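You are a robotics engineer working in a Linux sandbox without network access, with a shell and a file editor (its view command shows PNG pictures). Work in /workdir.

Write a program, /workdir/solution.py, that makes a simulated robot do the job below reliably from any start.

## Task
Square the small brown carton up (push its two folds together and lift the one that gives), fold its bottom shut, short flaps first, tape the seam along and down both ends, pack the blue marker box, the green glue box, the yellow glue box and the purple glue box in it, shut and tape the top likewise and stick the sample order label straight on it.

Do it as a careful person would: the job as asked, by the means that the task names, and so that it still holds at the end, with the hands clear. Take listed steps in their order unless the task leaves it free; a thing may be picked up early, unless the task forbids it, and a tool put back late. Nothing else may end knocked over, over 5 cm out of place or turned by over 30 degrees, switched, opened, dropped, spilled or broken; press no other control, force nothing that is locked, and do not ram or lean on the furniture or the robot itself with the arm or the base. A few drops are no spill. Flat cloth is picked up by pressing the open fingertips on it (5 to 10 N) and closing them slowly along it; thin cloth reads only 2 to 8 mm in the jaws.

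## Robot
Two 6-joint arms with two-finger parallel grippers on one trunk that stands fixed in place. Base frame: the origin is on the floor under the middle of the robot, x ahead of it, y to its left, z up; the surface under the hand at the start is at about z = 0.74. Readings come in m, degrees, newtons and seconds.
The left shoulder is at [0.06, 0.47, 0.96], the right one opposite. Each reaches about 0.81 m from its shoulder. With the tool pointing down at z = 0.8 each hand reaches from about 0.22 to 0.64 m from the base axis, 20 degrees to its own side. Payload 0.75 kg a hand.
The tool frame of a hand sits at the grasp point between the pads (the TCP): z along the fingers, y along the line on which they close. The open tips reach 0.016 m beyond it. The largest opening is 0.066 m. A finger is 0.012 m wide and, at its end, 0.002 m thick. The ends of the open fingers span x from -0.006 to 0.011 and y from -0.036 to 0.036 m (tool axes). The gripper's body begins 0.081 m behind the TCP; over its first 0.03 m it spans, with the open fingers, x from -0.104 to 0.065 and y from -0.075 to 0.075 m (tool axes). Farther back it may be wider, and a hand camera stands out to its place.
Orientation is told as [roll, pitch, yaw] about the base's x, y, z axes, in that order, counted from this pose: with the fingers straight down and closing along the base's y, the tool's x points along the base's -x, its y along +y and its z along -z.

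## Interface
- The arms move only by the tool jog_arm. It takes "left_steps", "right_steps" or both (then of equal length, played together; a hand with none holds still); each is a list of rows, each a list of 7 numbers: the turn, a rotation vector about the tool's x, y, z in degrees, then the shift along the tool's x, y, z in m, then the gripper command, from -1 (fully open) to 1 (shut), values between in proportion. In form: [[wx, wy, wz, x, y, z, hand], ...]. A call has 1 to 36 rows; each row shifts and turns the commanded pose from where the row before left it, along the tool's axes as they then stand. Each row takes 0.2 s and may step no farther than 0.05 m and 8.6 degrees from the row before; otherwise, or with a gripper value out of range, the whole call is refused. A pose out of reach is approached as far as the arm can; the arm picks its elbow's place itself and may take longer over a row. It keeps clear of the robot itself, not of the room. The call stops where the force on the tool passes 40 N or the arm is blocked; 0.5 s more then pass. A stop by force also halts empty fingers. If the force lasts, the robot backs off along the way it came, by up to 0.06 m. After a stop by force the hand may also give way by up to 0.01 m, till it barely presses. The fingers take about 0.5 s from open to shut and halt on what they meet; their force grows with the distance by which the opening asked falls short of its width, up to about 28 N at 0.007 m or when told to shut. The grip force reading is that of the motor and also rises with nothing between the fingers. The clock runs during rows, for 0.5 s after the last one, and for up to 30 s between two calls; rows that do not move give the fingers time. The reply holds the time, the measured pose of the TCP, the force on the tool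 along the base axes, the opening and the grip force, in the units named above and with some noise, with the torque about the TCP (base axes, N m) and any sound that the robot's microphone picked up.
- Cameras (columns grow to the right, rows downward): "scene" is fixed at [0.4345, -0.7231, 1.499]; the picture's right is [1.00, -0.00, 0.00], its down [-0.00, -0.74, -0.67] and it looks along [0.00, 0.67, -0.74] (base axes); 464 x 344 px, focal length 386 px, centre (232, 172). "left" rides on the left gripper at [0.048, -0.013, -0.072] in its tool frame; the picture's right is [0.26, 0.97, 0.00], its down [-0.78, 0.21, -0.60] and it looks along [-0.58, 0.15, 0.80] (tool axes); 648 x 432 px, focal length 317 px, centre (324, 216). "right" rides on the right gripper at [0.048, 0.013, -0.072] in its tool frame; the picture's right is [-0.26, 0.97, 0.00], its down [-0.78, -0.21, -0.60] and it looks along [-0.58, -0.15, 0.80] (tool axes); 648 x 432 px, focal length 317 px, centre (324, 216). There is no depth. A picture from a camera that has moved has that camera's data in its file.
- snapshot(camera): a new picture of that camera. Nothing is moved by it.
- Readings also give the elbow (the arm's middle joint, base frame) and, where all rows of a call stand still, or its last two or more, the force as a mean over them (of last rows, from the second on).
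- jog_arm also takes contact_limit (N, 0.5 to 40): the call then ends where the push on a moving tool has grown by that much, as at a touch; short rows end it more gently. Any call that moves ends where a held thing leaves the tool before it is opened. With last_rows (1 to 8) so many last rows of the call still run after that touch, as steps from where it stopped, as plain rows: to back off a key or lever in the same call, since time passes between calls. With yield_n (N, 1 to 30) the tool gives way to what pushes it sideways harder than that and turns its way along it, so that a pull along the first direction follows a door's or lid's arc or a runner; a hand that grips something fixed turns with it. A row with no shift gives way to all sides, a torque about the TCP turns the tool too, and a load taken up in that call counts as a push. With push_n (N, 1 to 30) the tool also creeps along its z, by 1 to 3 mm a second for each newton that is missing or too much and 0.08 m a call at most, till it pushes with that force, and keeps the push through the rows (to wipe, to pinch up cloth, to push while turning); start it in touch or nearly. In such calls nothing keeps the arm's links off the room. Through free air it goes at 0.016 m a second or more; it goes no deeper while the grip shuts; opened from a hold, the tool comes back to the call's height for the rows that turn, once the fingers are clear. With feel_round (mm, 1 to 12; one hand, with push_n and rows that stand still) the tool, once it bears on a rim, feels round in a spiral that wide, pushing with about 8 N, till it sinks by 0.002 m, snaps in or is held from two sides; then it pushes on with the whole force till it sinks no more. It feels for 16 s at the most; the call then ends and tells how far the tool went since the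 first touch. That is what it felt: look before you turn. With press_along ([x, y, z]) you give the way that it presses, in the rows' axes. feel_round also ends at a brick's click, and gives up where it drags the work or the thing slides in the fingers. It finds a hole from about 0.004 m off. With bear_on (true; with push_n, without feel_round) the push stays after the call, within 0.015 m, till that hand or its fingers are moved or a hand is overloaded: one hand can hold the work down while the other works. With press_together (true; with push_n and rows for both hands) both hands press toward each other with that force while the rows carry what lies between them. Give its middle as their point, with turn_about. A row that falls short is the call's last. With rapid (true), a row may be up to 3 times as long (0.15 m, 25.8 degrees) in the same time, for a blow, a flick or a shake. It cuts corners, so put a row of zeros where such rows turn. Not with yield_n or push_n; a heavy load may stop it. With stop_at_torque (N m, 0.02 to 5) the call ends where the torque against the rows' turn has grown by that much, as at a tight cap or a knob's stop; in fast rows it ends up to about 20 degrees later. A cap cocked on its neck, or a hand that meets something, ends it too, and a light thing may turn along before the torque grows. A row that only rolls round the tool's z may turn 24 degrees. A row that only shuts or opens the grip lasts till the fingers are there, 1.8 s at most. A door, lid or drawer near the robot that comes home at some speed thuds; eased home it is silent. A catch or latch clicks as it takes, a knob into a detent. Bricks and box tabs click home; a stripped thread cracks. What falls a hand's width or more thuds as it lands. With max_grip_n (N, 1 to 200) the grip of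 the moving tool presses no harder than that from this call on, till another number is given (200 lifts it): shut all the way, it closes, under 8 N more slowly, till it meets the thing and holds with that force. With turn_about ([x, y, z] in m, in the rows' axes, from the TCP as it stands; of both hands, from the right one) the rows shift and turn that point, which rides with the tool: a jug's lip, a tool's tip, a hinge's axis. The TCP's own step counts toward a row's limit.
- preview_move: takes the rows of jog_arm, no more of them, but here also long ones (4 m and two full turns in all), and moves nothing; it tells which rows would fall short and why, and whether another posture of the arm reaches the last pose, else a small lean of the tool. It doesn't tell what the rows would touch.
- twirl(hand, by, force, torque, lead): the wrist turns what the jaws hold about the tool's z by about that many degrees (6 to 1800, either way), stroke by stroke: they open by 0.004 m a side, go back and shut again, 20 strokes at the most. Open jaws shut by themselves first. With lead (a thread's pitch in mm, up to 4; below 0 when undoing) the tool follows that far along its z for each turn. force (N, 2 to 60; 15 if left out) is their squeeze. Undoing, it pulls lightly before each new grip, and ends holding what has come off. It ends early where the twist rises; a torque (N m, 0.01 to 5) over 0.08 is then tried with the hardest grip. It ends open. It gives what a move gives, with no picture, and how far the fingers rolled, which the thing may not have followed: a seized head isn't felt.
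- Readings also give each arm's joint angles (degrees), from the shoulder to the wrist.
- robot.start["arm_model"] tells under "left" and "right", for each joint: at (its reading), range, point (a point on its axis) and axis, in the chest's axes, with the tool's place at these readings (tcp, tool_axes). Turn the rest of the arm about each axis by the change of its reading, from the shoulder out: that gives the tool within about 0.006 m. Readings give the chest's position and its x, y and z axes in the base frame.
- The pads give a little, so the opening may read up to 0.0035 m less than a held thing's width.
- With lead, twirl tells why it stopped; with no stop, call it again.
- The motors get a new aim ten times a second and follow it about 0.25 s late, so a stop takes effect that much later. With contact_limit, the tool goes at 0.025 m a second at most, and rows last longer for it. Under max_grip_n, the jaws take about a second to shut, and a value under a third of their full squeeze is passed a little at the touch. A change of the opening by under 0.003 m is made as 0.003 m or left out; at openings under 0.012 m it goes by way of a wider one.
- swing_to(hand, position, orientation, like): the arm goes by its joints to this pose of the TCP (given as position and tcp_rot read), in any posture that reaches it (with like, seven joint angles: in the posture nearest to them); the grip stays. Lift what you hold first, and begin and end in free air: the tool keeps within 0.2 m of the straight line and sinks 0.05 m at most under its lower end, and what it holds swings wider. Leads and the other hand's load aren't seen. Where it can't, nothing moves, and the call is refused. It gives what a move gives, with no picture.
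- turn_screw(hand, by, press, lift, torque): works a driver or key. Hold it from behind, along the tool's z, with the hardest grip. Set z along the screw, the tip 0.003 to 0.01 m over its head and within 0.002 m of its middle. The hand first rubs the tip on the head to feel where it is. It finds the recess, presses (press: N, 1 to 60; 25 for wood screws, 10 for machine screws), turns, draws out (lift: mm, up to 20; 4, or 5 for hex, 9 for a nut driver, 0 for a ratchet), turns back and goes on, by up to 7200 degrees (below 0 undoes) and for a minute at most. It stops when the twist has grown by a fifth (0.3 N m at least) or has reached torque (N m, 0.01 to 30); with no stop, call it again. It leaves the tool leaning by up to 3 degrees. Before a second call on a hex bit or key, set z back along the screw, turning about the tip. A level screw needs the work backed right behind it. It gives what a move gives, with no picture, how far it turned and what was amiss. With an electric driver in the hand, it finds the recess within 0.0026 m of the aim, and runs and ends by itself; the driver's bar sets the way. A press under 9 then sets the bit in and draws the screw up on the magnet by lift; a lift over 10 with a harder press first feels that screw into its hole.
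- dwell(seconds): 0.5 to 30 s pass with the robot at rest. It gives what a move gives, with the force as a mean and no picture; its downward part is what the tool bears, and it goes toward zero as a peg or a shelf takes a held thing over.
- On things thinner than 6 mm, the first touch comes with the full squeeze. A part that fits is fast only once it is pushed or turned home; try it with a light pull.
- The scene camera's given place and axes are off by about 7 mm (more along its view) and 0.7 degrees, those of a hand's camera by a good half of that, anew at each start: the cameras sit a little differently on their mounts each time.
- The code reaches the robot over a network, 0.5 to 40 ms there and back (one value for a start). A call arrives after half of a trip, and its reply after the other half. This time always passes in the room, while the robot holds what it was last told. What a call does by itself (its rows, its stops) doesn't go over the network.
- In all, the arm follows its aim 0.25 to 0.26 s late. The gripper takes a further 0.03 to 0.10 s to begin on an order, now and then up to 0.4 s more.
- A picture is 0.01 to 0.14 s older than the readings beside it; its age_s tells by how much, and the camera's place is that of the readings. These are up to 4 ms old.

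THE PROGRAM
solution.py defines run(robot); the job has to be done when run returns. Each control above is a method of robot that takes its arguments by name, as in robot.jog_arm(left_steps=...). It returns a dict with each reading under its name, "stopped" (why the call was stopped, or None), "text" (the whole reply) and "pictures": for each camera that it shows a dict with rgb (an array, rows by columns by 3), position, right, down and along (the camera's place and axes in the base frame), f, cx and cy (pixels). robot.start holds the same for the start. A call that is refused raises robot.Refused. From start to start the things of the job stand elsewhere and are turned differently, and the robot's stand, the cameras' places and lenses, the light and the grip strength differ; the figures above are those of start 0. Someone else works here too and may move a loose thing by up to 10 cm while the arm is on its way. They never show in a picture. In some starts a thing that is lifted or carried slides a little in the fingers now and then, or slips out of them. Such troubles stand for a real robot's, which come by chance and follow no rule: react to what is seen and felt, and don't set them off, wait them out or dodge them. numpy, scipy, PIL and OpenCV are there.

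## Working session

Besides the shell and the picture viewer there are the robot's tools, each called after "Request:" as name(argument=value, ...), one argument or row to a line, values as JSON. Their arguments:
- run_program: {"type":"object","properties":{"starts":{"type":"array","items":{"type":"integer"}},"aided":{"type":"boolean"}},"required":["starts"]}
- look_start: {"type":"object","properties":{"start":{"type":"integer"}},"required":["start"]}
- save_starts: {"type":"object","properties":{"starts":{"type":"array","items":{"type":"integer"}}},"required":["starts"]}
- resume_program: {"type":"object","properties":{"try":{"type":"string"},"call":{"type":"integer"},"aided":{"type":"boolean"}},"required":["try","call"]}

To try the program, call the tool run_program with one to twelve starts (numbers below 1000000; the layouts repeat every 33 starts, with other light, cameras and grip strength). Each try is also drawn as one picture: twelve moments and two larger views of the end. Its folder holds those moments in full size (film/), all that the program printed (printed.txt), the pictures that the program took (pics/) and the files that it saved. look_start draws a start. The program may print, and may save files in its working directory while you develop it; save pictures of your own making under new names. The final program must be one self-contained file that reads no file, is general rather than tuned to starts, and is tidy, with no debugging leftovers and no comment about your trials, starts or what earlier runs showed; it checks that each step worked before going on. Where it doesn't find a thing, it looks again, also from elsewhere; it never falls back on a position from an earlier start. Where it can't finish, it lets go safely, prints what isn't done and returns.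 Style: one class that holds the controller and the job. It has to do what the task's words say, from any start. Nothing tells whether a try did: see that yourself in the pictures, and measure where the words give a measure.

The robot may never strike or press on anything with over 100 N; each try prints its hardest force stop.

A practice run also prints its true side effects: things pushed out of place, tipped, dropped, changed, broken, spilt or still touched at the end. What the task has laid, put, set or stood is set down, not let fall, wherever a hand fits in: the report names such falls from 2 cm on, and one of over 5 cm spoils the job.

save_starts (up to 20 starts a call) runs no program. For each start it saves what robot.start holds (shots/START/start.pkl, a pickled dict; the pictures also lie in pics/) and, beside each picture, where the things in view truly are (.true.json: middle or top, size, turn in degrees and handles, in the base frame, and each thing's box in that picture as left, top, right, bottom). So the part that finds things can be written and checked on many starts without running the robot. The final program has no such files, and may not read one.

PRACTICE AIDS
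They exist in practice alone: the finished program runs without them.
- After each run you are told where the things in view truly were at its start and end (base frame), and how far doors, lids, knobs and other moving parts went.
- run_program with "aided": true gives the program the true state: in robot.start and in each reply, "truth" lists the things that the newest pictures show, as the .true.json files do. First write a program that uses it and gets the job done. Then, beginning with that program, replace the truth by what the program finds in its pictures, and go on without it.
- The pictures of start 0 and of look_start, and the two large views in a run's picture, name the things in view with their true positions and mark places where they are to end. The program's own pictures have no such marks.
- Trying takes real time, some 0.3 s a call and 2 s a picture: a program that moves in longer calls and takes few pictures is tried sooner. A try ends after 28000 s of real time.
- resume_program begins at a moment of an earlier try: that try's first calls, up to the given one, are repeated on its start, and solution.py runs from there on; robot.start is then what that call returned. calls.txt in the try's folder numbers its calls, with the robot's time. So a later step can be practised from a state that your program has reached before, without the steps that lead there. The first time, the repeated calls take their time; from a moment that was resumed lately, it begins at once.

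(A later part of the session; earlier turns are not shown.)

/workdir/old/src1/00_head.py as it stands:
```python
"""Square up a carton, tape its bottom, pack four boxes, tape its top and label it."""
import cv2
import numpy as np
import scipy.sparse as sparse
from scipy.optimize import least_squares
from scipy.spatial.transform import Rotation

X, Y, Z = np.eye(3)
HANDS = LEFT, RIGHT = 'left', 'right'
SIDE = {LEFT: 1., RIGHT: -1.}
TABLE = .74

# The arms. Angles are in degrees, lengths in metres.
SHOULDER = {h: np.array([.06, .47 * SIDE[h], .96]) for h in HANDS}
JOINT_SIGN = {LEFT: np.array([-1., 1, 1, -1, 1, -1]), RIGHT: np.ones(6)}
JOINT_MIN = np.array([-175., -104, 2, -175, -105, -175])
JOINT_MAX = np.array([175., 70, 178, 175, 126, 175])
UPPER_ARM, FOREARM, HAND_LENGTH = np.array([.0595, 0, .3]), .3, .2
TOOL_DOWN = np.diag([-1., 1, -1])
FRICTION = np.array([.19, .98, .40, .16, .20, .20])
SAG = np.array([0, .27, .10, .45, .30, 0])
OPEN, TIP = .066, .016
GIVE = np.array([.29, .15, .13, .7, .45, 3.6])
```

View /workdir/v/a.png

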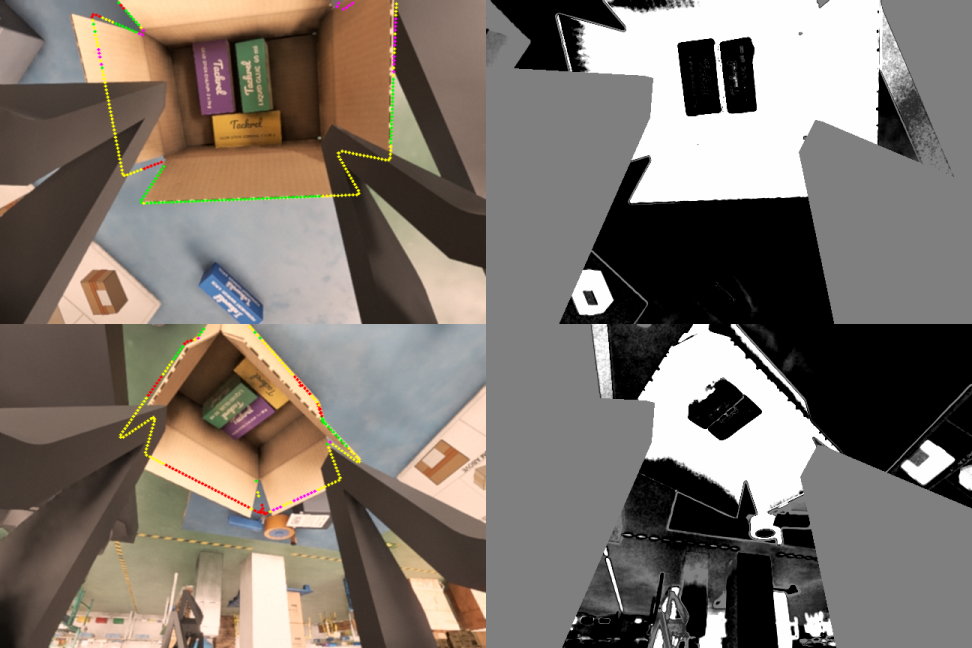

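```bash
cd /workdir && wc -l src/* && cat src/10_motion*
```

```text
    80 src/00_head.py
   166 src/05_math.py
   114 src/06_solid.py
    68 src/07_calibration.py
   194 src/08_vision.py
   211 src/10_motion.py
   145 src/20_plan.py
   163 src/30_see.py
   230 src/40_boxes.py
   300 src/50_carton.py
   124 src/60_tape.py
    96 src/70_label.py
    78 src/80_job.py
     4 src/99_run.py
  1973 total


class Packer:
    """The controller and the job."""

    def __init__(self, robot):
        self.robot = robot
        self.reply = robot.start
        self.heard = ''
        self.tries = 0
        self.random = np.random.default_rng(0)

        # The arms: their models, what they were told, and what they hold and push.
        self.nominal = {h: arm_model(h) for h in HANDS}
        self.arm = dict(self.nominal)
        self.aim = {h: self.read(h) for h in HANDS}
        self.adrift = {h: True for h in HANDS}
        self.goal = {h: self.joints(h) for h in HANDS}
        self.lead = {h: np.zeros(6) for h in HANDS}
        self.trim = {h: np.zeros(6) for h in HANDS}
        self.gap = {h: OPEN for h in HANDS}
        self.push = {h: np.zeros(3) for h in HANDS}
        self.held = {h: None for h in HANDS}

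        # Planning: whether motions are only thought through and need room to spare, the wrists' postures and what may be touched.
        self.rehearsal, self.wary = False, 0
        self.flip = {}
        self.touching = ()

        # The room: the figures of the things, and the cuboids that fill them and the furniture.
        self.white, self.mount, self.lens = {}, {}, pose()
        self.stance = 'flat'
        self.place = {}
        self.world = {'table': [block([-1, -2, 0], [2, 2, TABLE])], 'stand': [block([-1, -.65, 0], [.182, .65, .838])],
                      'leaflet': leaflet_solids(np.zeros((0, 3)))}
        self.table = None
        self.zones = []
        self.home = {}
        self.doubtful, self.alarms, self.failures = set(), set(), Counter()

    # ---- Readings and motion

    def call(self, name, **arguments):
        """Call the robot. If it refuses or stops, go on from where the arms have got to."""
        if self.rehearsal:
            return None
        try:
            reply = getattr(self.robot, name)(**arguments)
        except self.robot.Refused as refusal:
            reply = {'text': '', 'stopped': str(refusal)}
        self.heard += ''.join(line for line in reply['text'].splitlines() if line.startswith('heard'))
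        if 'left_position' in reply:
            self.reply = reply
        if reply['stopped'] or 'would meet' in reply['text']:
            self.adopt(*HANDS)
            raise Trouble(reply['stopped'] or 'the robot is in its own way')
        return reply

    def expect(self, good, trouble):
        if not (good or self.rehearsal):
            raise Trouble(trouble)

    def require(self, test, trouble):
        """A condition that is only tested in a rehearsal."""
        if self.rehearsal and not test():
            raise Trouble(trouble)

    def listen(self, sound, trouble):
        """Expect a sound since the last time."""
        heard, self.heard = self.heard, ''
        self.expect(sound in heard, trouble)

    def read(self, hand):
        R = Rotation.from_euler('xyz', self.reply[hand + '_tcp_rot'], degrees=True).as_matrix() @ TOOL_DOWN
        return pose(self.reply[hand + '_position'], R)

    def joints(self, hand):
        return np.delete(self.reply[hand + '_joint angles'], 2)

    def target(self, hand):
        return forward(self.arm[hand], self.goal[hand])

    def tool(self, hand):
        """Where the tool truly is."""
        if self.rehearsal:
            return self.target(hand)
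        q = self.joints(hand)
        return forward(self.arm[hand], q) @ inverse(forward(self.nominal[hand], q)) @ self.read(hand)

    def opening(self, hand):
        return self.reply[hand + '_finger_gap']

    def command(self, hand):
        """The pose to ask for so that the arm gets to its goal despite friction, sag and load, and pushes as it should."""
        T, axes, origins = chain(self.arm[hand], self.goal[hand])
        held = self.held[hand] or EMPTY
        own, load, pushing = (np.sum(axes * np.cross(point - origins, force), axis=1) for point, force in (
            (origins[3] + .08 * T[:3, 2], 9.81 * Z), (carry(T, held.points.mean(0)), 9.81 * held.mass * Z),
            (carry(T, held.tip), self.push[hand])))
        q = self.goal[hand] + FRICTION * self.lead[hand] + self.trim[hand]
        return forward(self.nominal[hand], np.clip(q + SAG * own + GIVE * (load + pushing), JOINT_MIN + .1, JOINT_MAX - .1))

    def play(self, paths, hold=1, gaps=None, pushes=None, **options):
        """Follow lists of joint angles, one for each row, while the openings and the pushes go over to new ones."""
        if self.rehearsal:
            return self.imagine(paths, gaps or {})
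        count = max(len(p) for p in paths.values()) + hold
        gaps = {h: (self.gap[h], (gaps or {}).get(h, self.gap[h])) for h in paths}
        pushes = {h: (self.push[h], (pushes or {}).get(h, self.push[h])) for h in paths}
        for first in range(0, count, 36):
            steps = {}
            for hand, path in paths.items():
                rows = steps[hand + '_steps'] = []
                for k in range(first, min(first + 36, count)):
                    q = path[min(k, len(path) - 1)]
                    step, self.goal[hand] = q - self.goal[hand], q
                    share = min(1, (k + 1) / len(path))
                    self.gap[hand], self.push[hand] = (a + share * (b - a) for a, b in (gaps[hand], pushes[hand]))
                    self.lead[hand] = np.clip(self.lead[hand] + step / .06, -1, 1)
                    self.trim[hand] = self.trim[hand] * np.exp(-np.abs(step).max() / 15)
                    aim = self.command(hand)
                    far, turn = apart(self.aim[hand], aim)
                    aim = blend(self.aim[hand], aim, 1 / max(1, far / .0495, turn / 8.5))
                    row, self.aim[hand] = inverse(self.aim[hand]) @ aim, aim
                    shut = float(np.clip(1 - 2 * self.gap[hand] / OPEN, -1, 1))
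                    rows.append([*rotvec(row[:3, :3]).tolist(), *row[:3, 3].tolist(), shut])
            self.call('jog_arm', **steps, **options)
        return None

    def adopt(self, *hands):
        for hand in hands:
            self.goal[hand], self.lead[hand], self.trim[hand] = self.joints(hand), np.zeros(6), np.zeros(6)
            self.push[hand], self.adrift[hand] = np.zeros(3), True
            self.aim[hand] = self.command(hand)

    def move(self, *marks, speed=.12, turn=30., **options):
        """Take the tools along straight lines through marks, each of which has a pose for one hand or both."""
        poses = {h: [self.target(h)] for h in HANDS if any(h in mark for mark in marks)}
        for mark in marks:
            legs = {h: (way[-1], mark.get(h, way[-1])) for h, way in poses.items()}
            seconds = max(max(far / speed, angle / turn) for far, angle in (apart(*leg) for leg in legs.values()))
            rows = int(seconds / .2 - 1e-6) + 1
            for hand, way in poses.items():
                way += [blend(*legs[hand], (k + 1) / rows) for k in range(rows)]
        paths = {}
        for hand, way in poses.items():
            path = min(postures(self.arm[hand], np.array(way)), key=lambda q: np.abs(q[0] - self.goal[hand]).sum())
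            if leeway(path[1:]).min() < 0 or np.abs(np.diff(path, axis=0)).max() > 30:
                raise Trouble(f'the {hand} arm cannot follow its way')
            paths[hand] = path[1:]
        self.play(paths, **options)

    def probe(self, mark):
        """A slow move that should touch nothing, and stops if it does."""
        self.move(mark, speed=.025, contact_limit=min(16 + 4 * self.tries, 28))

    def shift(self, steps, **options):
        self.move({h: shifted(self.target(h), step) for h, step in steps.items()}, **options)

    def sweep(self, ends):
        """Take the arms to these postures by their joints. Where the wrist bends over to its other side, they pause while it is straight."""
        paths = {h: [self.goal[h]] for h in ends}
        for hand, end in ends.items():
            path, start, stops = paths[hand], self.goal[hand], [end]
            if start[4] * end[4] < 0:
                stops = [start + (end - start) * start[4] / (start - end)[4]] * 5 + stops
            for stop in stops:
                marks = forward(self.arm[hand], np.linspace(path[-1], stop, 9))
                far, angle = np.max([apart(a, b) for a, b in zip(marks, marks[1:])], axis=0) * 8
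                rows = int(max(far / .04, angle / 7.5, np.abs(stop - path[-1]).max() / 9) * (1.5 if self.held[hand] else 1)) + 1
                path += list(np.linspace(path[-1], stop, rows + 1)[1:])
        self.play({h: path[1:] for h, path in paths.items()})

    def settle(self, *hands, tolerance=.0015):
        """In free air, take out what is left between the goal and the arm."""
        for _ in range(3):
            off = [h for h in hands if apart(self.tool(h), self.target(h))[0] > tolerance]
            if not off:
                return
            for hand in off:
                q = nearest_posture(self.arm[hand], self.tool(hand), self.goal[hand])
                error = self.goal[hand] - (self.joints(hand) if q is None or abs(q[4]) < 15 else q)
                wrong = np.abs(error) > tolerance * np.array([45, 45, 60, 100, 100, 200])
                behind = np.sign(error) == np.sign(self.lead[hand])
                self.trim[hand] = self.trim[hand] + wrong * error * np.where(behind, 1, .5)
                self.lead[hand] = np.where(wrong, np.sign(error), self.lead[hand])
            self.play({h: [self.goal[h]] for h in off})

    def anchor(self, hand):
        """In free air, swing to the goal, which makes the robot's commanded pose known again."""
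        aim = self.command(hand)
        angles = Rotation.from_matrix(aim[:3, :3] @ TOOL_DOWN).as_euler('xyz', degrees=True)
        like = np.insert(self.goal[hand], 2, 0)
        self.call('swing_to', hand=hand, position=aim[:3, 3].tolist(), orientation=angles.tolist(), like=like.tolist())
        self.aim[hand], self.adrift[hand] = aim, False

    def grip(self, gaps, force=200):
        self.play({h: [self.goal[h]] for h in gaps}, hold=5, gaps=gaps, **{'max_grip_n': force} if force else {})

    def press(self, pushes):
        self.play({h: [self.goal[h]] * 4 for h in pushes}, pushes=pushes)

    def follow(self, hand, way):
        """Where a pushing hand has sunk in, go after it so that the push keeps up. Returns by how much."""
        total = 0
        for _ in range(2):
            more = min((self.tool(hand) - self.target(hand))[:3, 3] @ way - .004, .016 - total)
            if more > .002:
                self.shift({hand: more * way}, speed=.02)
                total += more
        return total
```

```bash
cd /workdir && cat src/08_vision*
```

```text
# ---- Finding shapes in pictures


def white_balance(views):
    """A camera's colour cast, going by the brightest of the pale pixels that are not burnt out, and by its own grey fingers."""
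    pixels = np.vstack([view.rgb[::2, ::2].reshape(-1, 3) for view in views]).astype(float)
    pale = pixels[(pixels.max(1) < 230) & (pixels.min(1) > .72 * pixels.max(1))]
    pale = pale[np.argsort(-pale.min(1))[:len(pixels) // 50]]
    white = np.median(pale / pale.mean(1, keepdims=True), axis=0) if len(pale) > 100 else np.ones(3)
    grey = np.vstack([view.rgb[cv2.erode(finger_mask(view), np.ones((31, 31))) > 0] for view in views])
    if len(grey):
        grey = grey[grey.max(1) < 130].mean(0)
        white = white ** .35 * (grey / grey.mean()) ** .55
    return white


def finger_mask(view):
    mask = np.zeros(view.rgb.shape[:2], np.uint8)
    for corners in view.fingers:
        cv2.fillConvexPoly(mask, cv2.convexHull(np.int32(corners)), 1)
    return mask


def odds(view, colour):
    """A map that is 1 where the picture has the colour, -1 where it has another and 0 where it is grey or hidden."""
    def over(value, least, width):
        return np.clip((value - least) / width + .5, 0, 1)

    if colour not in view.odds:
        rgb = cv2.GaussianBlur((view.rgb / 255 / view.white).astype(np.float32), (0, 0), .6)
        hue, saturation, value = cv2.split(cv2.cvtColor(rgb, cv2.COLOR_RGB2HSV))
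        saturation = saturation * value / (value + .03)
        if colour == 'white':
            view.odds[colour] = 2 * over(-saturation, -.14, .06) * over(value, .55, .2) - 1
        else:
            low, high, least = COLOURS[colour]
            if colour == 'yellow':
                low = low - 30 * np.maximum(0, saturation - .4)  # Its shaded sides look ochre, but stronger than card.
            saturation = saturation * (1 + over(value, .79, .16))
            has = over(hue, low, 5) * over(-hue, -high, 5) * over(saturation, least, .1)
            if colour == 'blue':
                depth = saturation * (hue - 180) / 60
                table = np.median(np.append(depth[(hue > 190) & (hue < high) & (saturation > .1)], .13))
                has = has * over(depth, np.clip(table, .08, .17) + .08, .06)
            known = np.maximum(over(saturation, .14, .06), over(value, .65, .1) * (colour == 'brown'))
            view.odds[colour] = has - (1 - has) * known
        view.odds[colour][finger_mask(view) > 0] = 0
    return view.odds[colour]


def project(view, points):
    """Column, row and depth."""
    p = carry(inverse(view.pose), points)
    depth = np.maximum(p[..., 2:], .015)
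    return np.concatenate([p[..., :2] / depth * view.f + view.centre, depth], -1)


def sample(image, pixels):
    return cv2.remap(image, pixels[..., :2].astype(np.float32), None, cv2.INTER_LINEAR)


def finger_outlines(view, tool, gap):
    """Pixels between which the camera's own fingers hide the room."""
    tip, root = (project(view, carry(tool, block((-.8 * x, gap / 2, z), (x, gap / 2 + y, z)) * [[[1, 1, 1]], [[1, -1, 1]]]))[..., :2]
                 for x, y, z in ((.009, .003, .018), (.024, .022, -.04)))
    return np.hstack([tip, tip + 4 * (root - tip)])


def level(z):
    return np.dstack([GRID, np.full(GRID.shape[:2], z)])


def overhead(views, colour, z):
    """The odds of a colour on a level plane, as the views that look down on it have them."""
    points, total, weight = level(z), 0., .3
    for view in views:
        seen = sample(odds(view, colour), project(view, points)) * np.clip(unit(view.pose[:3, 3] - points)[..., 2], 0, 1) ** 3
        total, weight = total + seen, weight + np.abs(seen)
    return total / weight


def search(views, shape, figures, allowed, count):
    """Some likely figures, with different yaws, of a shape that may be anywhere on the allowed part of the grid."""
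    def score(yaw):
        total = 0
        for colour, parts in shape(np.r_[0, 0, yaw, figures[3:]]).items():
            size = int(np.abs(np.array(parts)[..., :2]).max() / CELL) + 5
            inside = np.zeros((2 * size + 1,) * 2, np.uint8)
            for corners in [np.vstack(parts)] if colour == 'brown' else parts:
                cv2.fillConvexPoly(inside, cv2.convexHull(np.int32(corners[:, 1::-1] / CELL + size + .5)), 1)
            rim = cv2.dilate(inside, np.ones((7, 7))) - inside
            total = total + cv2.filter2D(maps[colour], -1, inside / inside.sum() - rim / rim.sum())
        return np.where(allowed, total, -9)

    maps = {colour: overhead(views, colour, np.mean(parts, axis=(0, 1))[2]) for colour, parts in shape(figures).items()}
    yaws = figures[2] + np.arange(-90, 90, 10)
    scores = np.array([score(yaw) for yaw in yaws])
    for _ in range(count):
        k, i, j = np.unravel_index(scores.argmax(), scores.shape)
        scores[np.abs(yaws - yaws[k]) < 25] = -9
        yield np.r_[GRID[i, j], yaws[k], figures[3:]]


def outline(pixels, size):
    """Points on the outline of projected cuboids, as weights on their corners, and its outward normals there."""
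    flat, mask, pieces = pixels.reshape(-1, 3)[:, :2], np.zeros(size, np.uint8), []
    for k, corners in enumerate(np.clip(pixels[..., :2], -3e4, 3e4)):
        a = cv2.convexHull(corners.astype(np.float32), returnPoints=False).ravel()
        cv2.fillConvexPoly(mask, np.int32(corners[a] * 16), 255, shift=4)
        pieces.append(np.c_[a, np.roll(a, -1)] + 8 * k)
    a, b = np.vstack(pieces).T
    counts = np.minimum(norm(flat[b] - flat[a]) / 5 + .7, 200).astype(int)
    share = (np.arange(counts.sum()) - np.repeat(np.cumsum(counts) - counts, counts) + .5) / np.repeat(counts, counts)
    a, b = np.repeat(a, counts), np.repeat(b, counts)
    weights = np.eye(len(flat))[a] * (1 - share[:, None]) + np.eye(len(flat))[b] * share[:, None]
    points, normals = weights @ flat, unit(flat[b] - flat[a])[:, ::-1] * [1, -1]
    keep = ((points > 3) & (points < np.array(size[::-1]) - 4)).all(1)
    keep[keep] = mask[tuple(np.int32(points[keep] + 2 * normals[keep] + .5).T[::-1])] == 0
    return weights[keep], normals[keep]


def fit(views, shape, figures, spread, reach=.03):
    """Figures under which a shape's outline lies on the edges of its colours, the share of it that does, and how much."""
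    prior, figures, steps = figures, np.array(figures, float), np.arange(-13, 14)
    for reach in np.r_[np.geomspace(reach, .005, 7), .005, .005]:
        shapes = [shape(figures + e) for e in np.vstack([0 * figures, np.diag(spread) / 100])]
        H, g = np.eye(len(figures)), (prior - figures) / spread
        right = wrong = 0
        for view, colour in product(views, shapes[0]):
            pixels = project(view, np.array([s[colour] for s in shapes]))
            weights, normals = outline(pixels[0], view.rgb.shape[:2])
            if not len(weights):
                continue
            pixels = weights @ pixels.reshape(len(shapes), -1, 3)
            points, scale = pixels[0, :, :2], 1 / (weights @ (view.f / project(view, np.vstack(shapes[0][colour]))[:, 2]))
            pitch = np.maximum(1, reach / scale / 10)
            profile = sample(odds(view, colour), points[:, None] + (pitch[:, None] * steps)[..., None] * normals[:, None])
            windows = np.lib.stride_tricks.sliding_window_view(profile, 7, axis=1)
            inner, outer = windows[..., :3].mean(-1), -windows[..., 4:].mean(-1)
            best = np.arange(len(points)), (np.minimum(np.minimum(inner, outer), .8) - .02 * np.abs(steps[3:-3])).argmax(1)
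            miss = (steps[3:-3][best[1]] + windows[best][:, 2:5].sum(1) / 2) * pitch * scale
            edge, noise = np.minimum(inner, outer)[best] > .4, .0007 + scale
            weight = edge / (noise ** 2 + reach ** 2 / 16 + miss ** 2) / 6
            J = np.sum((pixels[1:, :, :2] - points) * normals, -1) * scale * 100
            H, g = H + J * weight @ J.T, g + J @ (weight * miss)
            on = edge & (np.abs(miss) < .001 + 1.5 * noise)
            right, wrong = right + on.sum(), wrong + np.sum(~on & ((inner[:, 8] < -.5) | (outer[:, 12] < -.5)))
        figures = figures + np.linalg.solve(H, g) * spread
    return SimpleNamespace(figures=figures, share=right / (right + wrong + 1), count=right, wrong=wrong,
                           doubt=np.sqrt(np.diag(np.linalg.inv(H))) * spread)


def levelling(views, things):
    """The small motion of the whole picture of the room that puts things, given as shape and figures, on the table."""
    def raised(shape, f):
        return {colour: np.array(parts) + f[3] * Z for colour, parts in shape(f[:3]).items()}

    fits = [fit(views, partial(raised, shape), np.r_[figures, 0], np.array([.05, .05, 20, .01]), .015) for shape, figures in things]
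    x, y, _, z = np.array([f.figures for f in fits]).T
    doubt = np.array([.0008 + f.doubt[3] for f in fits])
    height, along, across = np.linalg.lstsq(np.vstack([np.c_[np.ones(len(x)), x - .45, y] / doubt[:, None], np.diag([0, 200, 100])]),
                                            np.r_[z / doubt, 0, 0, 0], rcond=None)[0]
    return turned(pose(-height * Z), np.degrees([-across, along, 0]), np.array([.45, 0, TABLE]))


def correction(view, shapes):
    """The small motion of a camera that brings known shapes into their places in its picture."""
    def moved(f):
        T = view.pose @ inverse(screw(f)) @ inverse(view.pose)
        return {colour: carry(T, parts) for shape in shapes for colour, parts in shape.items()}

    return screw(fit([view], moved, np.zeros(6), np.array([.007, .007, .012, .7, .7, .7]), .025).figures)


def patch(view, plane, colour):
    """The points, 2 mm apart, of the largest patch of a colour on a level plane inside the carton, in the plane's axes."""
    points = np.mgrid[-.118:.119:.002, -.086:.087:.002, 0:1].T[0]
    rgb = np.log(sample(cv2.GaussianBlur(view.rgb, (0, 0), 1), project(view, carry(plane, points))) + 8.)
    tint = rgb[..., ::2] - rgb[..., 1:2]
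    nearest = norm(tint[..., None, :] - np.median(tint, axis=(0, 1)) - list(TINTS.values())).argmin(-1)
    seen = cv2.morphologyEx(cv2.medianBlur(np.uint8(nearest == list(TINTS).index(colour)), 3), cv2.MORPH_CLOSE, np.ones((7, 7)))
    count, labels = cv2.connectedComponents(seen)
    return max((points[labels == k] for k in range(1, count)), key=len, default=np.zeros((0, 3)))


def table_top(views):
    """A block over that part of the table which holds the things."""
    seen = overhead(views, 'table', TABLE) > .2
    x, y = GRID[:, 0, 0], GRID[0, :, 1]
    near = x[np.argmax(seen[:, np.abs(y + .02) < .57].mean(1) > .2)]
    across = y[seen[(x > near) & (x < .7)].mean(0) > .25]
    return block([near, across.min(initial=-.5), 0], [.8, across.max(initial=.4), 1])
```

```bash
cd /workdir && cat src/20_plan*
```

```text
    # ---- Planning

    def body(self, hand, q):
        held = self.held[hand] or EMPTY
        return spheres(self.arm[hand], q, max(self.gap[hand], held.width), held.points)

    def solids(self, skip=()):
        return [solid for name, solids in self.world.items() if name not in skip for solid in solids]

    def nearness(self, name, skip):
        """How far a thing stays from the others."""
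        return distance(np.vstack([beads(part) for part in self.world[name]]), self.solids([name, *skip])).min()

    def clearance(self, hand, q, skip=()):
        """How far the arm stays from itself and from the things in the room."""
        centres, radii = self.body(hand, q)
        own = between((centres[..., :-11, :], radii[:-11]), (centres[..., -8:, :], radii[-8:]))
        mounts = between((centres[..., :-8, :], radii[:-8]), MOUNTS)
        return np.min([(distance(centres, self.solids(skip)) - radii).min(-1), own, mounts], 0)

    def spacing(self, q):
        """How far the two arms stay from the distance at which the robot would stop them."""
        return between(*(self.body(h, q[h]) for h in HANDS)) - .015

    def strength(self, hand, q):
        """How much of the shoulder's torque is left over, as a share of it."""
        T, axes, origins = chain(self.arm[hand], q)
        levers = np.stack([origins[..., 2, :], origins[..., 3, :], T[..., :3, 3]], -2) - origins[..., :1, :]
        weights = 9.81 * (ARM_MASSES + (self.held[hand] or EMPTY).mass * Z)
        return 1 - np.abs(np.sum(np.cross(weights @ levers, Z) * axes[..., 1, :], -1)) / SHOULDER_TORQUE

    def imagine(self, paths, gaps):
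        """Go through a motion in thought, and object if it comes too near to a joint's end or to anything."""
        count = max(len(path) for path in paths.values())
        q = {h: np.array(paths.get(h, [self.goal[h]])) for h in HANDS}
        q = {h: path[np.minimum(np.arange(count), len(path) - 1)] for h, path in q.items()}
        self.gap.update(gaps)
        for hand in paths:
            spare = leeway(q[hand]) - 2, np.abs(q[hand][:, 4]) - 8, 50 * self.strength(hand, q[hand])
            if np.min(spare) < 2 * self.wary:
                raise Trouble(f'the {hand} arm would come to its limits')
            if self.clearance(hand, q[hand], (*self.touching, *['table'] * bool(self.wary))).min() < .001 + .005 * self.wary:
                raise Trouble(f'the {hand} arm would touch something')
            self.goal[hand] = q[hand][-1]
        if self.spacing(q).min() < 0:
            raise Trouble('the arms would meet')

    def feasible(self, action, *variant):
        """Whether an action gets through its rehearsal."""
        state = vars(self)
        self.__dict__ = {key: value.copy() if isinstance(value, dict) else value for key, value in state.items()}
        self.rehearsal = True
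        try:
            action(*variant)
            return True
        except Trouble:
            return False
        finally:
            self.__dict__ = state

    def perform(self, action, variants=((),), hands=HANDS, touching=()):
        """Do the first feasible variant of an action, with the wrists either way round. What has failed twice comes last."""
        before, name = (self.flip, self.touching), getattr(action, 'func', action).__name__
        variants = sorted(enumerate(variants), key=lambda pair: self.failures[name, pair[0]] // 2)
        try:
            for (k, variant), flips in product(variants, product((0, 1), repeat=len(hands))):
                self.flip, self.touching = {**before[0], **dict(zip(hands, flips))}, touching
                if self.feasible(action, *variant):
                    self.doubtful = self.doubtful | set(touching)
                    self.failures[name, k] += 1
                    action(*variant)
                    self.failures[name, k] -= 1
                    return
            raise Trouble('the arms cannot get at it')
        finally:
            self.flip, self.touching = before

    def reach(self, mark):
        """Bring the tools to these poses through free air."""
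        ends = {h: postures(self.arm[h], T)[self.flip[h]] for h, T in mark.items()}
        if min(leeway(q) for q in ends.values()) < 0:
            raise Trouble('the place is out of reach')
        self.travel(ends)

    def park(self, *hands):
        self.travel({h: REST for h in hands})

    def route(self, hand, end, scatter):
        """Joint angles that lead to a posture past everything and the other arm, or None."""
        def room(q):
            return np.min([self.clearance(hand, q), self.spacing({**self.goal, hand: q}), .02 + self.strength(hand, q) / 3], 0)

        def free(a, b):
            q = np.linspace(a, b, int(np.abs(b - a).max() / 2) + 2)
            return (room(q) > np.minimum(.025, (at_ends + norm(q[:, None] - ends) / 2000).min(1) - .003)).all()

        arm, ends = self.arm[hand], np.array([self.goal[hand], end])
        at_ends = room(ends)
        if free(*ends):
            return [end]
        lifted = [nearest_posture(arm, shifted(T, far * way), q) for q, T in zip(ends, forward(arm, ends))
                  for far in (.04, .08, .14, .2) for way in (Z, -T[:3, 2], unit(Z - X + SIDE[hand] * Y))]
        share = np.clip(self.random.uniform(-.3, 1.3, (400, 1)), 0, 1)
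        spread = scatter * self.random.normal(size=(400, 6)) * self.random.random((400, 1)) * [35, 25, 25, 40, 30, 40]
        nodes = np.clip(ends[0] + share * (ends[1] - ends[0]) + spread, JOINT_MIN + 4, JOINT_MAX - 4)
        nodes = np.vstack([nodes, REST] + [q for q in lifted if q is not None])
        nodes = np.vstack([ends, nodes[(room(nodes) > .03) & (leeway(nodes) > 3) & (np.abs(nodes[:, 4]) > 14)]])
        cost = norm((nodes[:, None] - nodes) * [1.5, 1.5, 1.2, .7, .7, .5]) ** 1.1 + 15
        for _ in range(600):
            after = csgraph.dijkstra(cost, indices=1, return_predecessors=True)[1]
            path = [0]
            while path[-1] >= 0:
                path.append(after[path[-1]])
            if path[-2] != 1:
                break
            legs = sorted(zip(path, path[1:-1]), key=min)
            blocked = next(((a, b) for a, b in legs if not free(nodes[a], nodes[b])), None)
            if not blocked:
                return list(nodes[path[1:-1]])
            cost[blocked] = cost[blocked[::-1]] = 0
        return None

    def travel(self, ends):
        """Bring one arm or both to these postures through free air. An arm that is in the way goes to rest first."""
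        if self.rehearsal:
            return self.imagine({h: [q] for h, q in ends.items()}, {})
        for _ in range(6):
            todo = [(h, q) for h, q in ends.items() if np.abs(self.goal[h] - q).max() > .01]
            if not todo:
                return None
            aside = [(OTHER[h], REST) for h, _ in todo if np.abs(self.goal[OTHER[h]] - REST).max() > .01]
            ways = ((h, self.route(h, q, scatter)) for scatter in (1, 2, .5, 1.5) for h, q in todo + aside
                    if self.spacing({**self.goal, h: q}) > -.005)
            hand, way = next((found for found in ways if found[1]), (None, None))
            if not way:
                break
            for q in way:
                self.sweep({hand: q})
                if np.abs(self.joints(hand) - q).max() > 20:
                    self.adopt(hand)
                    break
            if self.adrift[hand] or apart(self.tool(hand), self.target(hand))[0] > .007:
                self.anchor(hand)
        raise Trouble('there is no free way for the arms')
```

```bash
cd /workdir && cat src/30_see* src/80_job* src/00_head.py
```

```text
    # ---- Seeing

    def shape(self, name, stance=None):
        return partial(carton_shape, stance or self.stance) if name == 'carton' else partial(resting_shape, name)

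    def spread(self, name, stance=None):
        return np.array([.03, .03, 15] + LOOSENESS[stance or self.stance] * (name == 'carton'))

    def note(self, name, figures):
        """Keep where a thing is, and the room that it takes up."""
        self.place[name] = figures = np.array(figures, float)
        if name == 'gun':
            self.world[name] = gun_solids(resting(name, figures))
        elif name == 'label':
            self.world['feeder'] = [cuboid(flat_pose(*figures), FEEDER, (.025, 0, FEEDER[2] / 2))]
        if name != 'gun':
            self.world[name], = self.shape(name)(figures).values()

    def picture(self, camera):
        shot = self.call('snapshot', camera=camera)['pictures'][camera]
        told = pose(shot['position'], np.column_stack([shot['right'], shot['down'], shot['along']]))
        view = SimpleNamespace(hand=camera, pose=told @ self.lens, rgb=np.ascontiguousarray(shot['rgb']), odds={}, fingers=[],
                               white=self.white.get(camera), f=shot['f'], centre=np.array([shot['cx'], shot['cy']]) - .5)
        if camera in HANDS:
            self.mount[camera], view.q = inverse(self.read(camera)) @ told, self.joints(camera)
            view.mount = inverse(forward(self.nominal[camera], view.q)) @ told
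            view.pose = camera_pose(view, self.arm[camera])
            view.fingers = finger_outlines(view, self.tool(camera), self.opening(camera))
        return view

    def vantage(self, hand, point, offset):
        """A free posture in which the camera sees a point, clear of the fingers, from about this offset."""
        for nearer in np.arange(0, 1, .1):
            eye = point + offset + nearer * (SHOULDER[hand] + (.2, -.1 * SIDE[hand], .25) - point - offset)
            camera = pose(eye, frame(point - eye, X) @ rz(np.arange(0, 360, 15)) @ rx(-15))
            q = postures(self.arm[hand], camera @ inverse(self.mount[hand])).reshape(-1, 6)
            q = q[(leeway(q) > 6) & (np.abs(q[:, 4]) > 15)]
            q = q[self.clearance(hand, q) > .04] if len(q) else q
            if len(q):
                return min(q, key=lambda p: np.abs(p - self.goal[hand]).sum() + np.abs(p - REST).sum())
        return REST

    def guesses(self, name, views, within):
        """Ways in which a thing may stand: as it was last or, failing that, otherwise and within this distance of there."""
        stance, figures = self.stance, self.place.get(name, np.array([.45, 0, -90 * (name == 'carton')]))
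        if name in self.place:
            yield stance, figures
        if not within:
            return
        ways = [(stance, figures)]
        if name == 'carton':
            early = stance in ('flat', 'lying') or (stance == 'upended' and figures[[5, 7]].max() < 45)
            ways = ways[:name in self.place] + [(way, np.r_[figures[:3], shear, flaps * 2])
                                                for k, (way, shear, *flaps) in enumerate(STAGES) if way == stance or (early and k < 5)]
        floor = level(TABLE + .01)
        allowed = (norm(GRID - figures[:2]) < within) & (distance(floor, [self.table]) == 0)
        allowed &= distance(floor, self.solids((name, 'table', 'stand') + ('feeder',) * (name == 'label'))) > .01
        for stance, figures in ways:
            for found in search(views, self.shape(name, stance), figures, allowed, 2 if name == 'carton' else 4):
                yield stance, found

    def recognise(self, name, views, within, least=.65):
        """Find a thing in pictures, with at least this share of its outline in place."""
        fits = []
        for stance, figures in self.guesses(name, views, within):
            found = fit(views, self.shape(name, stance), figures, self.spread(name, stance))
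            if found.share > least and found.count > 25:
                fits.append((found, stance))
                if found.share > .85 and found.count > 40:
                    break
        if fits:
            found, self.stance = max(fits, key=lambda f: f[0].count * f[0].share ** 2)
            self.note(name, found.figures)
        return bool(fits)

    def watch(self, name, hands=HANDS):
        """Look at a thing from the sides, and from elsewhere if it isn't found there."""
        if self.rehearsal:
            return
        views, hands = [], [h for h in hands if not self.held[h]]
        self.park(*(h for h in HANDS if h not in hands))
        self.gap.update({h: OPEN for h in hands})
        for offset, within, least in ((-.08, .26, .33), .15, .72), ((-.2, .15, .4), .3, .65), ((.05, .3, .4), 2, .55):
            point = np.mean(self.world[name], axis=(0, 1))
            self.travel({h: self.vantage(h, point, np.array(offset) * (1, SIDE[h], 1)) for h in hands})
            views += [self.picture(h) for h in hands]
            if self.recognise(name, views, within, least):
                self.align_scene()
                return
        raise Trouble(f'the {name} is not to be seen')

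    def confirm(self, name, camera='scene'):
        """With the hands over a thing, see that it is still there. What was doubted in this step has been looked at anew."""
        if self.rehearsal:
            return None
        view, spread = self.picture(camera), self.spread(name)
        spread[3:] /= 10
        found = fit([view], self.shape(name), self.place[name], spread, .02)
        change = found.figures - self.place[name]
        there = found.wrong < found.count * (1 + (name == 'gun')) + 10 and norm(change[:2]) < .012 and abs(change[2]) < 6
        if not there and (name, camera) not in self.alarms:
            self.alarms.add((name, camera))
            self.doubtful.add(name)
            raise Trouble(f'the {name} is not where it was')
        if there and camera in HANDS and found.share > .8:
            self.note(name, found.figures)
        return view

    def inspect(self, hand, cameras, slide, droop=.5, twist=.5):
        """See that a thing is still in the hand, and how it sits there now. Returns whether that could be made out."""
        def shape(figures):
            return dict(list(posed_shape(held.name, T @ screw(figures) @ held.pose).items())[:1])

        if self.rehearsal:
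            return True
        held, T = self.held[hand], self.tool(hand)
        self.expect(abs(self.opening(hand) - held.width) < .007, f'the {held.name} is no longer in the fingers')
        views, spread = [self.picture(camera) for camera in cameras], np.array([slide, slide / 5, slide, droop, 5, twist])
        swings = (0, 7, 14, 21, -7, -14) if held.name == 'gun' else (0,)
        found = max((fit(views, shape, np.r_[0, 0, 0, 0, swing, 0.], spread, .015) for swing in swings), key=lambda f: f.count * f.share)
        seen = found.share > .45 and found.count > 30
        if seen:
            held.pose, held.points = screw(found.figures) @ held.pose, carry(screw(found.figures), held.points)
        return seen

    def align_scene(self):
        """Make the scene camera agree with the hands' cameras on where the things are."""
        view = self.picture('scene')
        view.white = self.white.setdefault('scene', white_balance([view]))
        shapes = [self.shape(name)(self.place[name]) for name in self.place if name in self.world and name != 'label']
        self.lens = self.lens @ correction(view, shapes)

    def survey(self):
        """Tour the table with both cameras, work out the arms' errors from what they see, and find the things."""
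        tour = SURVEY + self.random.normal(0, 2, SURVEY.shape) * bool(self.white)
        self.travel({h: tour[0] for h in HANDS})
        views = []
        for q in tour:
            self.sweep({h: q for h in HANDS})
            views += [self.picture(h) for h in HANDS]
        self.white = {h: white_balance([view for view in views if view.hand == h]) for h in HANDS}
        pairs, rays = shared_points(views)
        arms = calibration(views, pairs, rays)
        self.expect(arms, 'the pictures do not fit together')
        self.arm, self.place = arms, {}
        self.world = {name: self.world[name] for name in ('table', 'stand')}
        for view in views:
            view.white, view.pose = self.white[view.hand], camera_pose(view, arms[view.hand])
        self.world['leaflet'] = leaflet_solids(triangulated(views, pairs, rays))
        self.table = table_top(views)
        for name in 'carton', 'gun', 'label', *BOXES:
            self.expect(self.recognise(name, views, 2, .55 - .02 * self.tries), f'the {name} is not to be seen')
        motion = levelling(views, [(self.shape(name), self.place[name]) for name in ('gun', *BOXES)])
        for hand in HANDS:
            arms[hand].base = motion @ arms[hand].base
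        for view in views:
            view.pose = motion @ view.pose
        for name in self.place:
            self.recognise(name, views, 0, .55)
        self.home = dict(self.place)
        self.align_scene()
        self.world['beside'] = [block([0, self.table[:, 1].max() + .03, 0], [2, 2, .8])]

    # ---- The job

    def steps(self):
        sealing, filling, closing = (partial(self.handily, best) for best in (SEALING, FILLING, CLOSING))
        return {'look over the table': self.survey,
                'make room': self.make_room,
                'square the carton up': self.square,
                'stand it on its top': self.upend,
                'fold the short bottom flaps': self.crease,
                'fold the long bottom flaps': partial(sealing, self.fold),
                'tape the bottom': partial(sealing, self.tape),
                'put the gun down': self.return_gun,
                'turn the carton over': partial(filling, self.turn_over),
                'spread the top flaps': partial(filling, self.flare),
                **{f'pack the {name} box': partial(filling, partial(self.pack, name)) for name in BOXES},
                'fold the short top flaps': partial(filling, self.crease),
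                'fold the long top flaps': partial(closing, self.fold),
                'tape the top': partial(closing, self.tape),
                'put the gun back': self.return_gun,
                'stick the label on': partial(filling, self.label),
                'rub the label down': partial(filling, self.rub_label),
                'take the hands away': partial(self.park, *HANDS)}

    def withdraw(self):
        """Take the hands off the work. What has slipped out of them lies somewhere below."""
        for hand, held in self.held.items():
            self.push[hand] = np.zeros(3)
            if held and abs(self.opening(hand) - held.width) > .007:
                T, self.held[hand] = self.tool(hand) @ held.pose, None
                self.note(held.name, [*T[:2, 3], heading(T)])
                self.doubtful.add(held.name)
        for hand in HANDS:
            if self.held[hand] or self.gap[hand] or self.opening(hand) > .0015:
                with suppress(Trouble):
                    self.grip({hand: 0 if self.held[hand] else max(self.gap[hand], min(OPEN, self.opening(hand) + .02))}, None)
        for hand, (back, up) in product(HANDS, ((.02, .015), (0, .04), (0, .04))):
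            if self.clearance(hand, self.goal[hand]) < .06:
                with suppress(Trouble):
                    self.shift({hand: up * Z - back * self.target(hand)[:3, 2]}, speed=.06)

    def attempt(self, title, step):
        """Do a step. After trouble, take the hands away, look again at the things concerned and start it over."""
        self.doubtful, self.alarms, self.failures = set(), set(), Counter()
        for self.tries in range(TRIES):
            try:
                for name in sorted(self.doubtful & set(self.place) & set(self.world)):
                    self.watch(name)
                    self.doubtful.remove(name)
                step()
                return True
            except (Trouble, ValueError, LookupError) as trouble:
                print(f'Trying to {title}: {trouble}')
                self.withdraw()
        return False

    def free_hands(self):
        if self.held[LEFT]:
            self.put_aside(self.held[LEFT].name)
        if self.held[RIGHT] and self.held[RIGHT].name == 'gun':
            self.return_gun()
        if self.held[RIGHT]:
            self.grip({RIGHT: OPEN})
            self.held[RIGHT] = None

    def give_up(self):
        """Put down what the hands hold, and take them away."""
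        for step in self.free_hands, partial(self.park, *HANDS):
            self.attempt('clear up', step)

    def work(self):
        steps = self.steps()
        for k, (title, step) in enumerate(steps.items()):
            if not self.attempt(title, step):
                self.give_up()
                print('Not done:', '; '.join(list(steps)[k:]))
                return
        print('The carton is packed, taped and labelled.')
"""Square up a carton, tape its bottom, pack four boxes, tape its top and label it."""
from collections import Counter
from contextlib import suppress
from functools import partial
from itertools import combinations, product
from types import SimpleNamespace

import cv2
import numpy as np
from scipy.optimize import least_squares
from scipy.sparse import csgraph
from scipy.spatial.transform import Rotation

X, Y, Z = np.eye(3)
HANDS = LEFT, RIGHT = 'left', 'right'
SIDE, OTHER = {LEFT: 1., RIGHT: -1.}, {LEFT: RIGHT, RIGHT: LEFT}
TABLE = .74
TRIES = 8

# The arms. Angles are in degrees, lengths in metres.
SHOULDER = {h: np.array([.06, .47 * SIDE[h], .96]) for h in HANDS}
JOINT_SIGN = {LEFT: np.array([-1., 1, 1, -1, 1, -1]), RIGHT: np.ones(6)}
JOINT_MIN = np.array([-175., -104, 2, -175, -105, -175])
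JOINT_MAX = np.array([175., 70, 178, 175, 126, 175])
UPPER_ARM, FOREARM, HAND_LENGTH = np.array([.0595, 0, .3]), .3, .2
TOOL_DOWN = np.diag([-1., 1, -1])
FRICTION = np.array([.19, .98, .40, .16, .20, .20])
SAG = np.array([0, .27, .10, .45, .30, 0])
ARM_MASSES, SHOULDER_TORQUE = np.array([1.26, 1.18, .485]), 14.
OPEN, TIP = .066, .016
GIVE = np.array([.29, .15, .13, .7, .45, 3.6])

# Spheres that fill a hand, in the tool's axes: x, y, z, radius, and the jaw that they ride on.
HAND_SPHERES = np.array([(0, jaw * y, z, r, jaw) for jaw in (-1, 1) for y, z, r in (
    (.001, .011, .005), (.004, -.003, .009), (.008, -.022, .015), (.013, -.052, .024))]
    + [(0, y, -.093, .023, 0) for y in (-.058, -.02, .02, .058)]
    + [(.042, y, -.094, .024, 0) for y in (-.012, .012)]
    + [(x, 0, -.125, .033, 0) for x in (-.045, -.083)] + [(0, 0, z, .037, 0) for z in (-.13, -.17, -.21)])
MOUNTS = np.array([SHOULDER[h] - .11 * Z for h in HANDS]), np.full(2, .12)
CUBE = np.array(list(product((-.5, .5), repeat=3)))

# Postures that show the table from many sides, and the spread of each arm's errors.
SURVEY = np.array([[-8., 3, 81, 29, 105, 50], [-35, -27, 154, 85, 57, 115], [-42, -41, 138, 83, 70, 122],
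                   [-14, 25, 68, 87, 106, 68], [31, 14, 68, 33, 109, 40], [29, 36, 66, 5, 71, -92],
                   [65, 12, 87, -58, 88, -87], [65, -38, 139, -91, 22, -133], [70, -8, 130, -121, 30, -111],
                   [68, -18, 132, -41, 45, -3], [13, -13, 100, 14, 88, 13]])
SPREAD = np.array([1.5, .7, .7, 4, 2, 3, .003, .003, .003, .4, .4, .01, .004, .004, .004, .4, .4, .4])
REST = np.array([13., -13, 90, 0, 88, 13])

# The things. The carton's length, width and height are those between its creases.
LENGTH, WIDTH, HEIGHT, BOARD = .24, .17, .101, .0035
LONG_FLAP, SHORT_FLAP = .087, .082
BOXES = {'yellow': (.11, .053, .028), 'purple': (.11, .053, .028), 'green': (.102, .042, .042), 'blue': (.14, .04, .04)}
LABEL, DROOP, FEEDER, FEEDER_TOP = (.114, .076, .0005), 13, (.12, .118, .075), .816
ROLLER, SLANTS = np.array([.1415, -.0505, 0]), (50, 42, 34, 28, 22, 14, 6)
EMPTY = SimpleNamespace(points=np.zeros((1, 3)), width=0, mass=0, tip=TIP * Z)

# Where the carton best stands while its bottom is shut, while it is packed and while its top is shut.
SEALING, FILLING, CLOSING = np.array([(.37, -.05, -20), (.38, .025, -25), (.386, -.055, -20)])

# For each box: its place and yaw in the carton, its roll, the tool's tilt, and by how much the fingers open to let it go.
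PACKING = {'yellow': ((-.002, .04, 0), 0, 18, 0, .006), 'purple': ((.045, -.03, 0), -90, 0, 22, .006),
           'green': ((-.011, -.028, 0), -90, 0, 22, .005), 'blue': ((-.005, -.006, .041), -90, 0, 22, .02)}

# After each box: between which marks along the carton the middles of boxes must lie, for the next box and the short flaps.
MARKS = {'yellow': [('yellow', -.002, .008)], 'purple': [('purple', .038, .058)],
         'green': [('purple', .02, .037), ('green', -.019, -.007)], 'blue': [('blue', -.011, .004), ('purple', .02, .037)]}

# The stages of the carton, with the angles of its walls, long flaps and short flaps, and how far they may be off in each stance.
STAGES = [('flat', 2, 0, 0), ('lying', 25, 0, 0), ('lying', 50, 0, 0), ('lying', 85, 0, 0),
          *((stance, 90, *flaps) for stance in ('upended', 'upright') for flaps in ((0, 0), (0, 60), (0, 100), (52, 100), (90, 100)))]
LOOSENESS = {'flat': [.01] * 5, 'lying': [10, 3, 3, 3, 3], 'upended': [3, 15, 15, 15, 15], 'upright': [.5, 15, 15, 15, 15]}

# Colours: least and most hue, and least saturation.
COLOURS = {'brown': (15, 47, .2), 'orange': (12, 42, .42), 'yellow': (43, 70, .22), 'green': (120, 180, .23),
           'purple': (250, 330, .14), 'blue': (200, 240, .3), 'table': (180, 225, .13)}
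# Colours inside the carton: the logarithms of red and of blue over green, less those of the card.
TINTS = {'brown': (0, 0), 'yellow': (0, -.35), 'purple': (.1, .55), 'green': (-.5, .05), 'blue': (-.5, .6)}
CELL = .005
GRID = np.stack(np.meshgrid(np.arange(.1, 1.05, CELL), np.arange(-.75, .75, CELL), indexing='ij'), -1)
```

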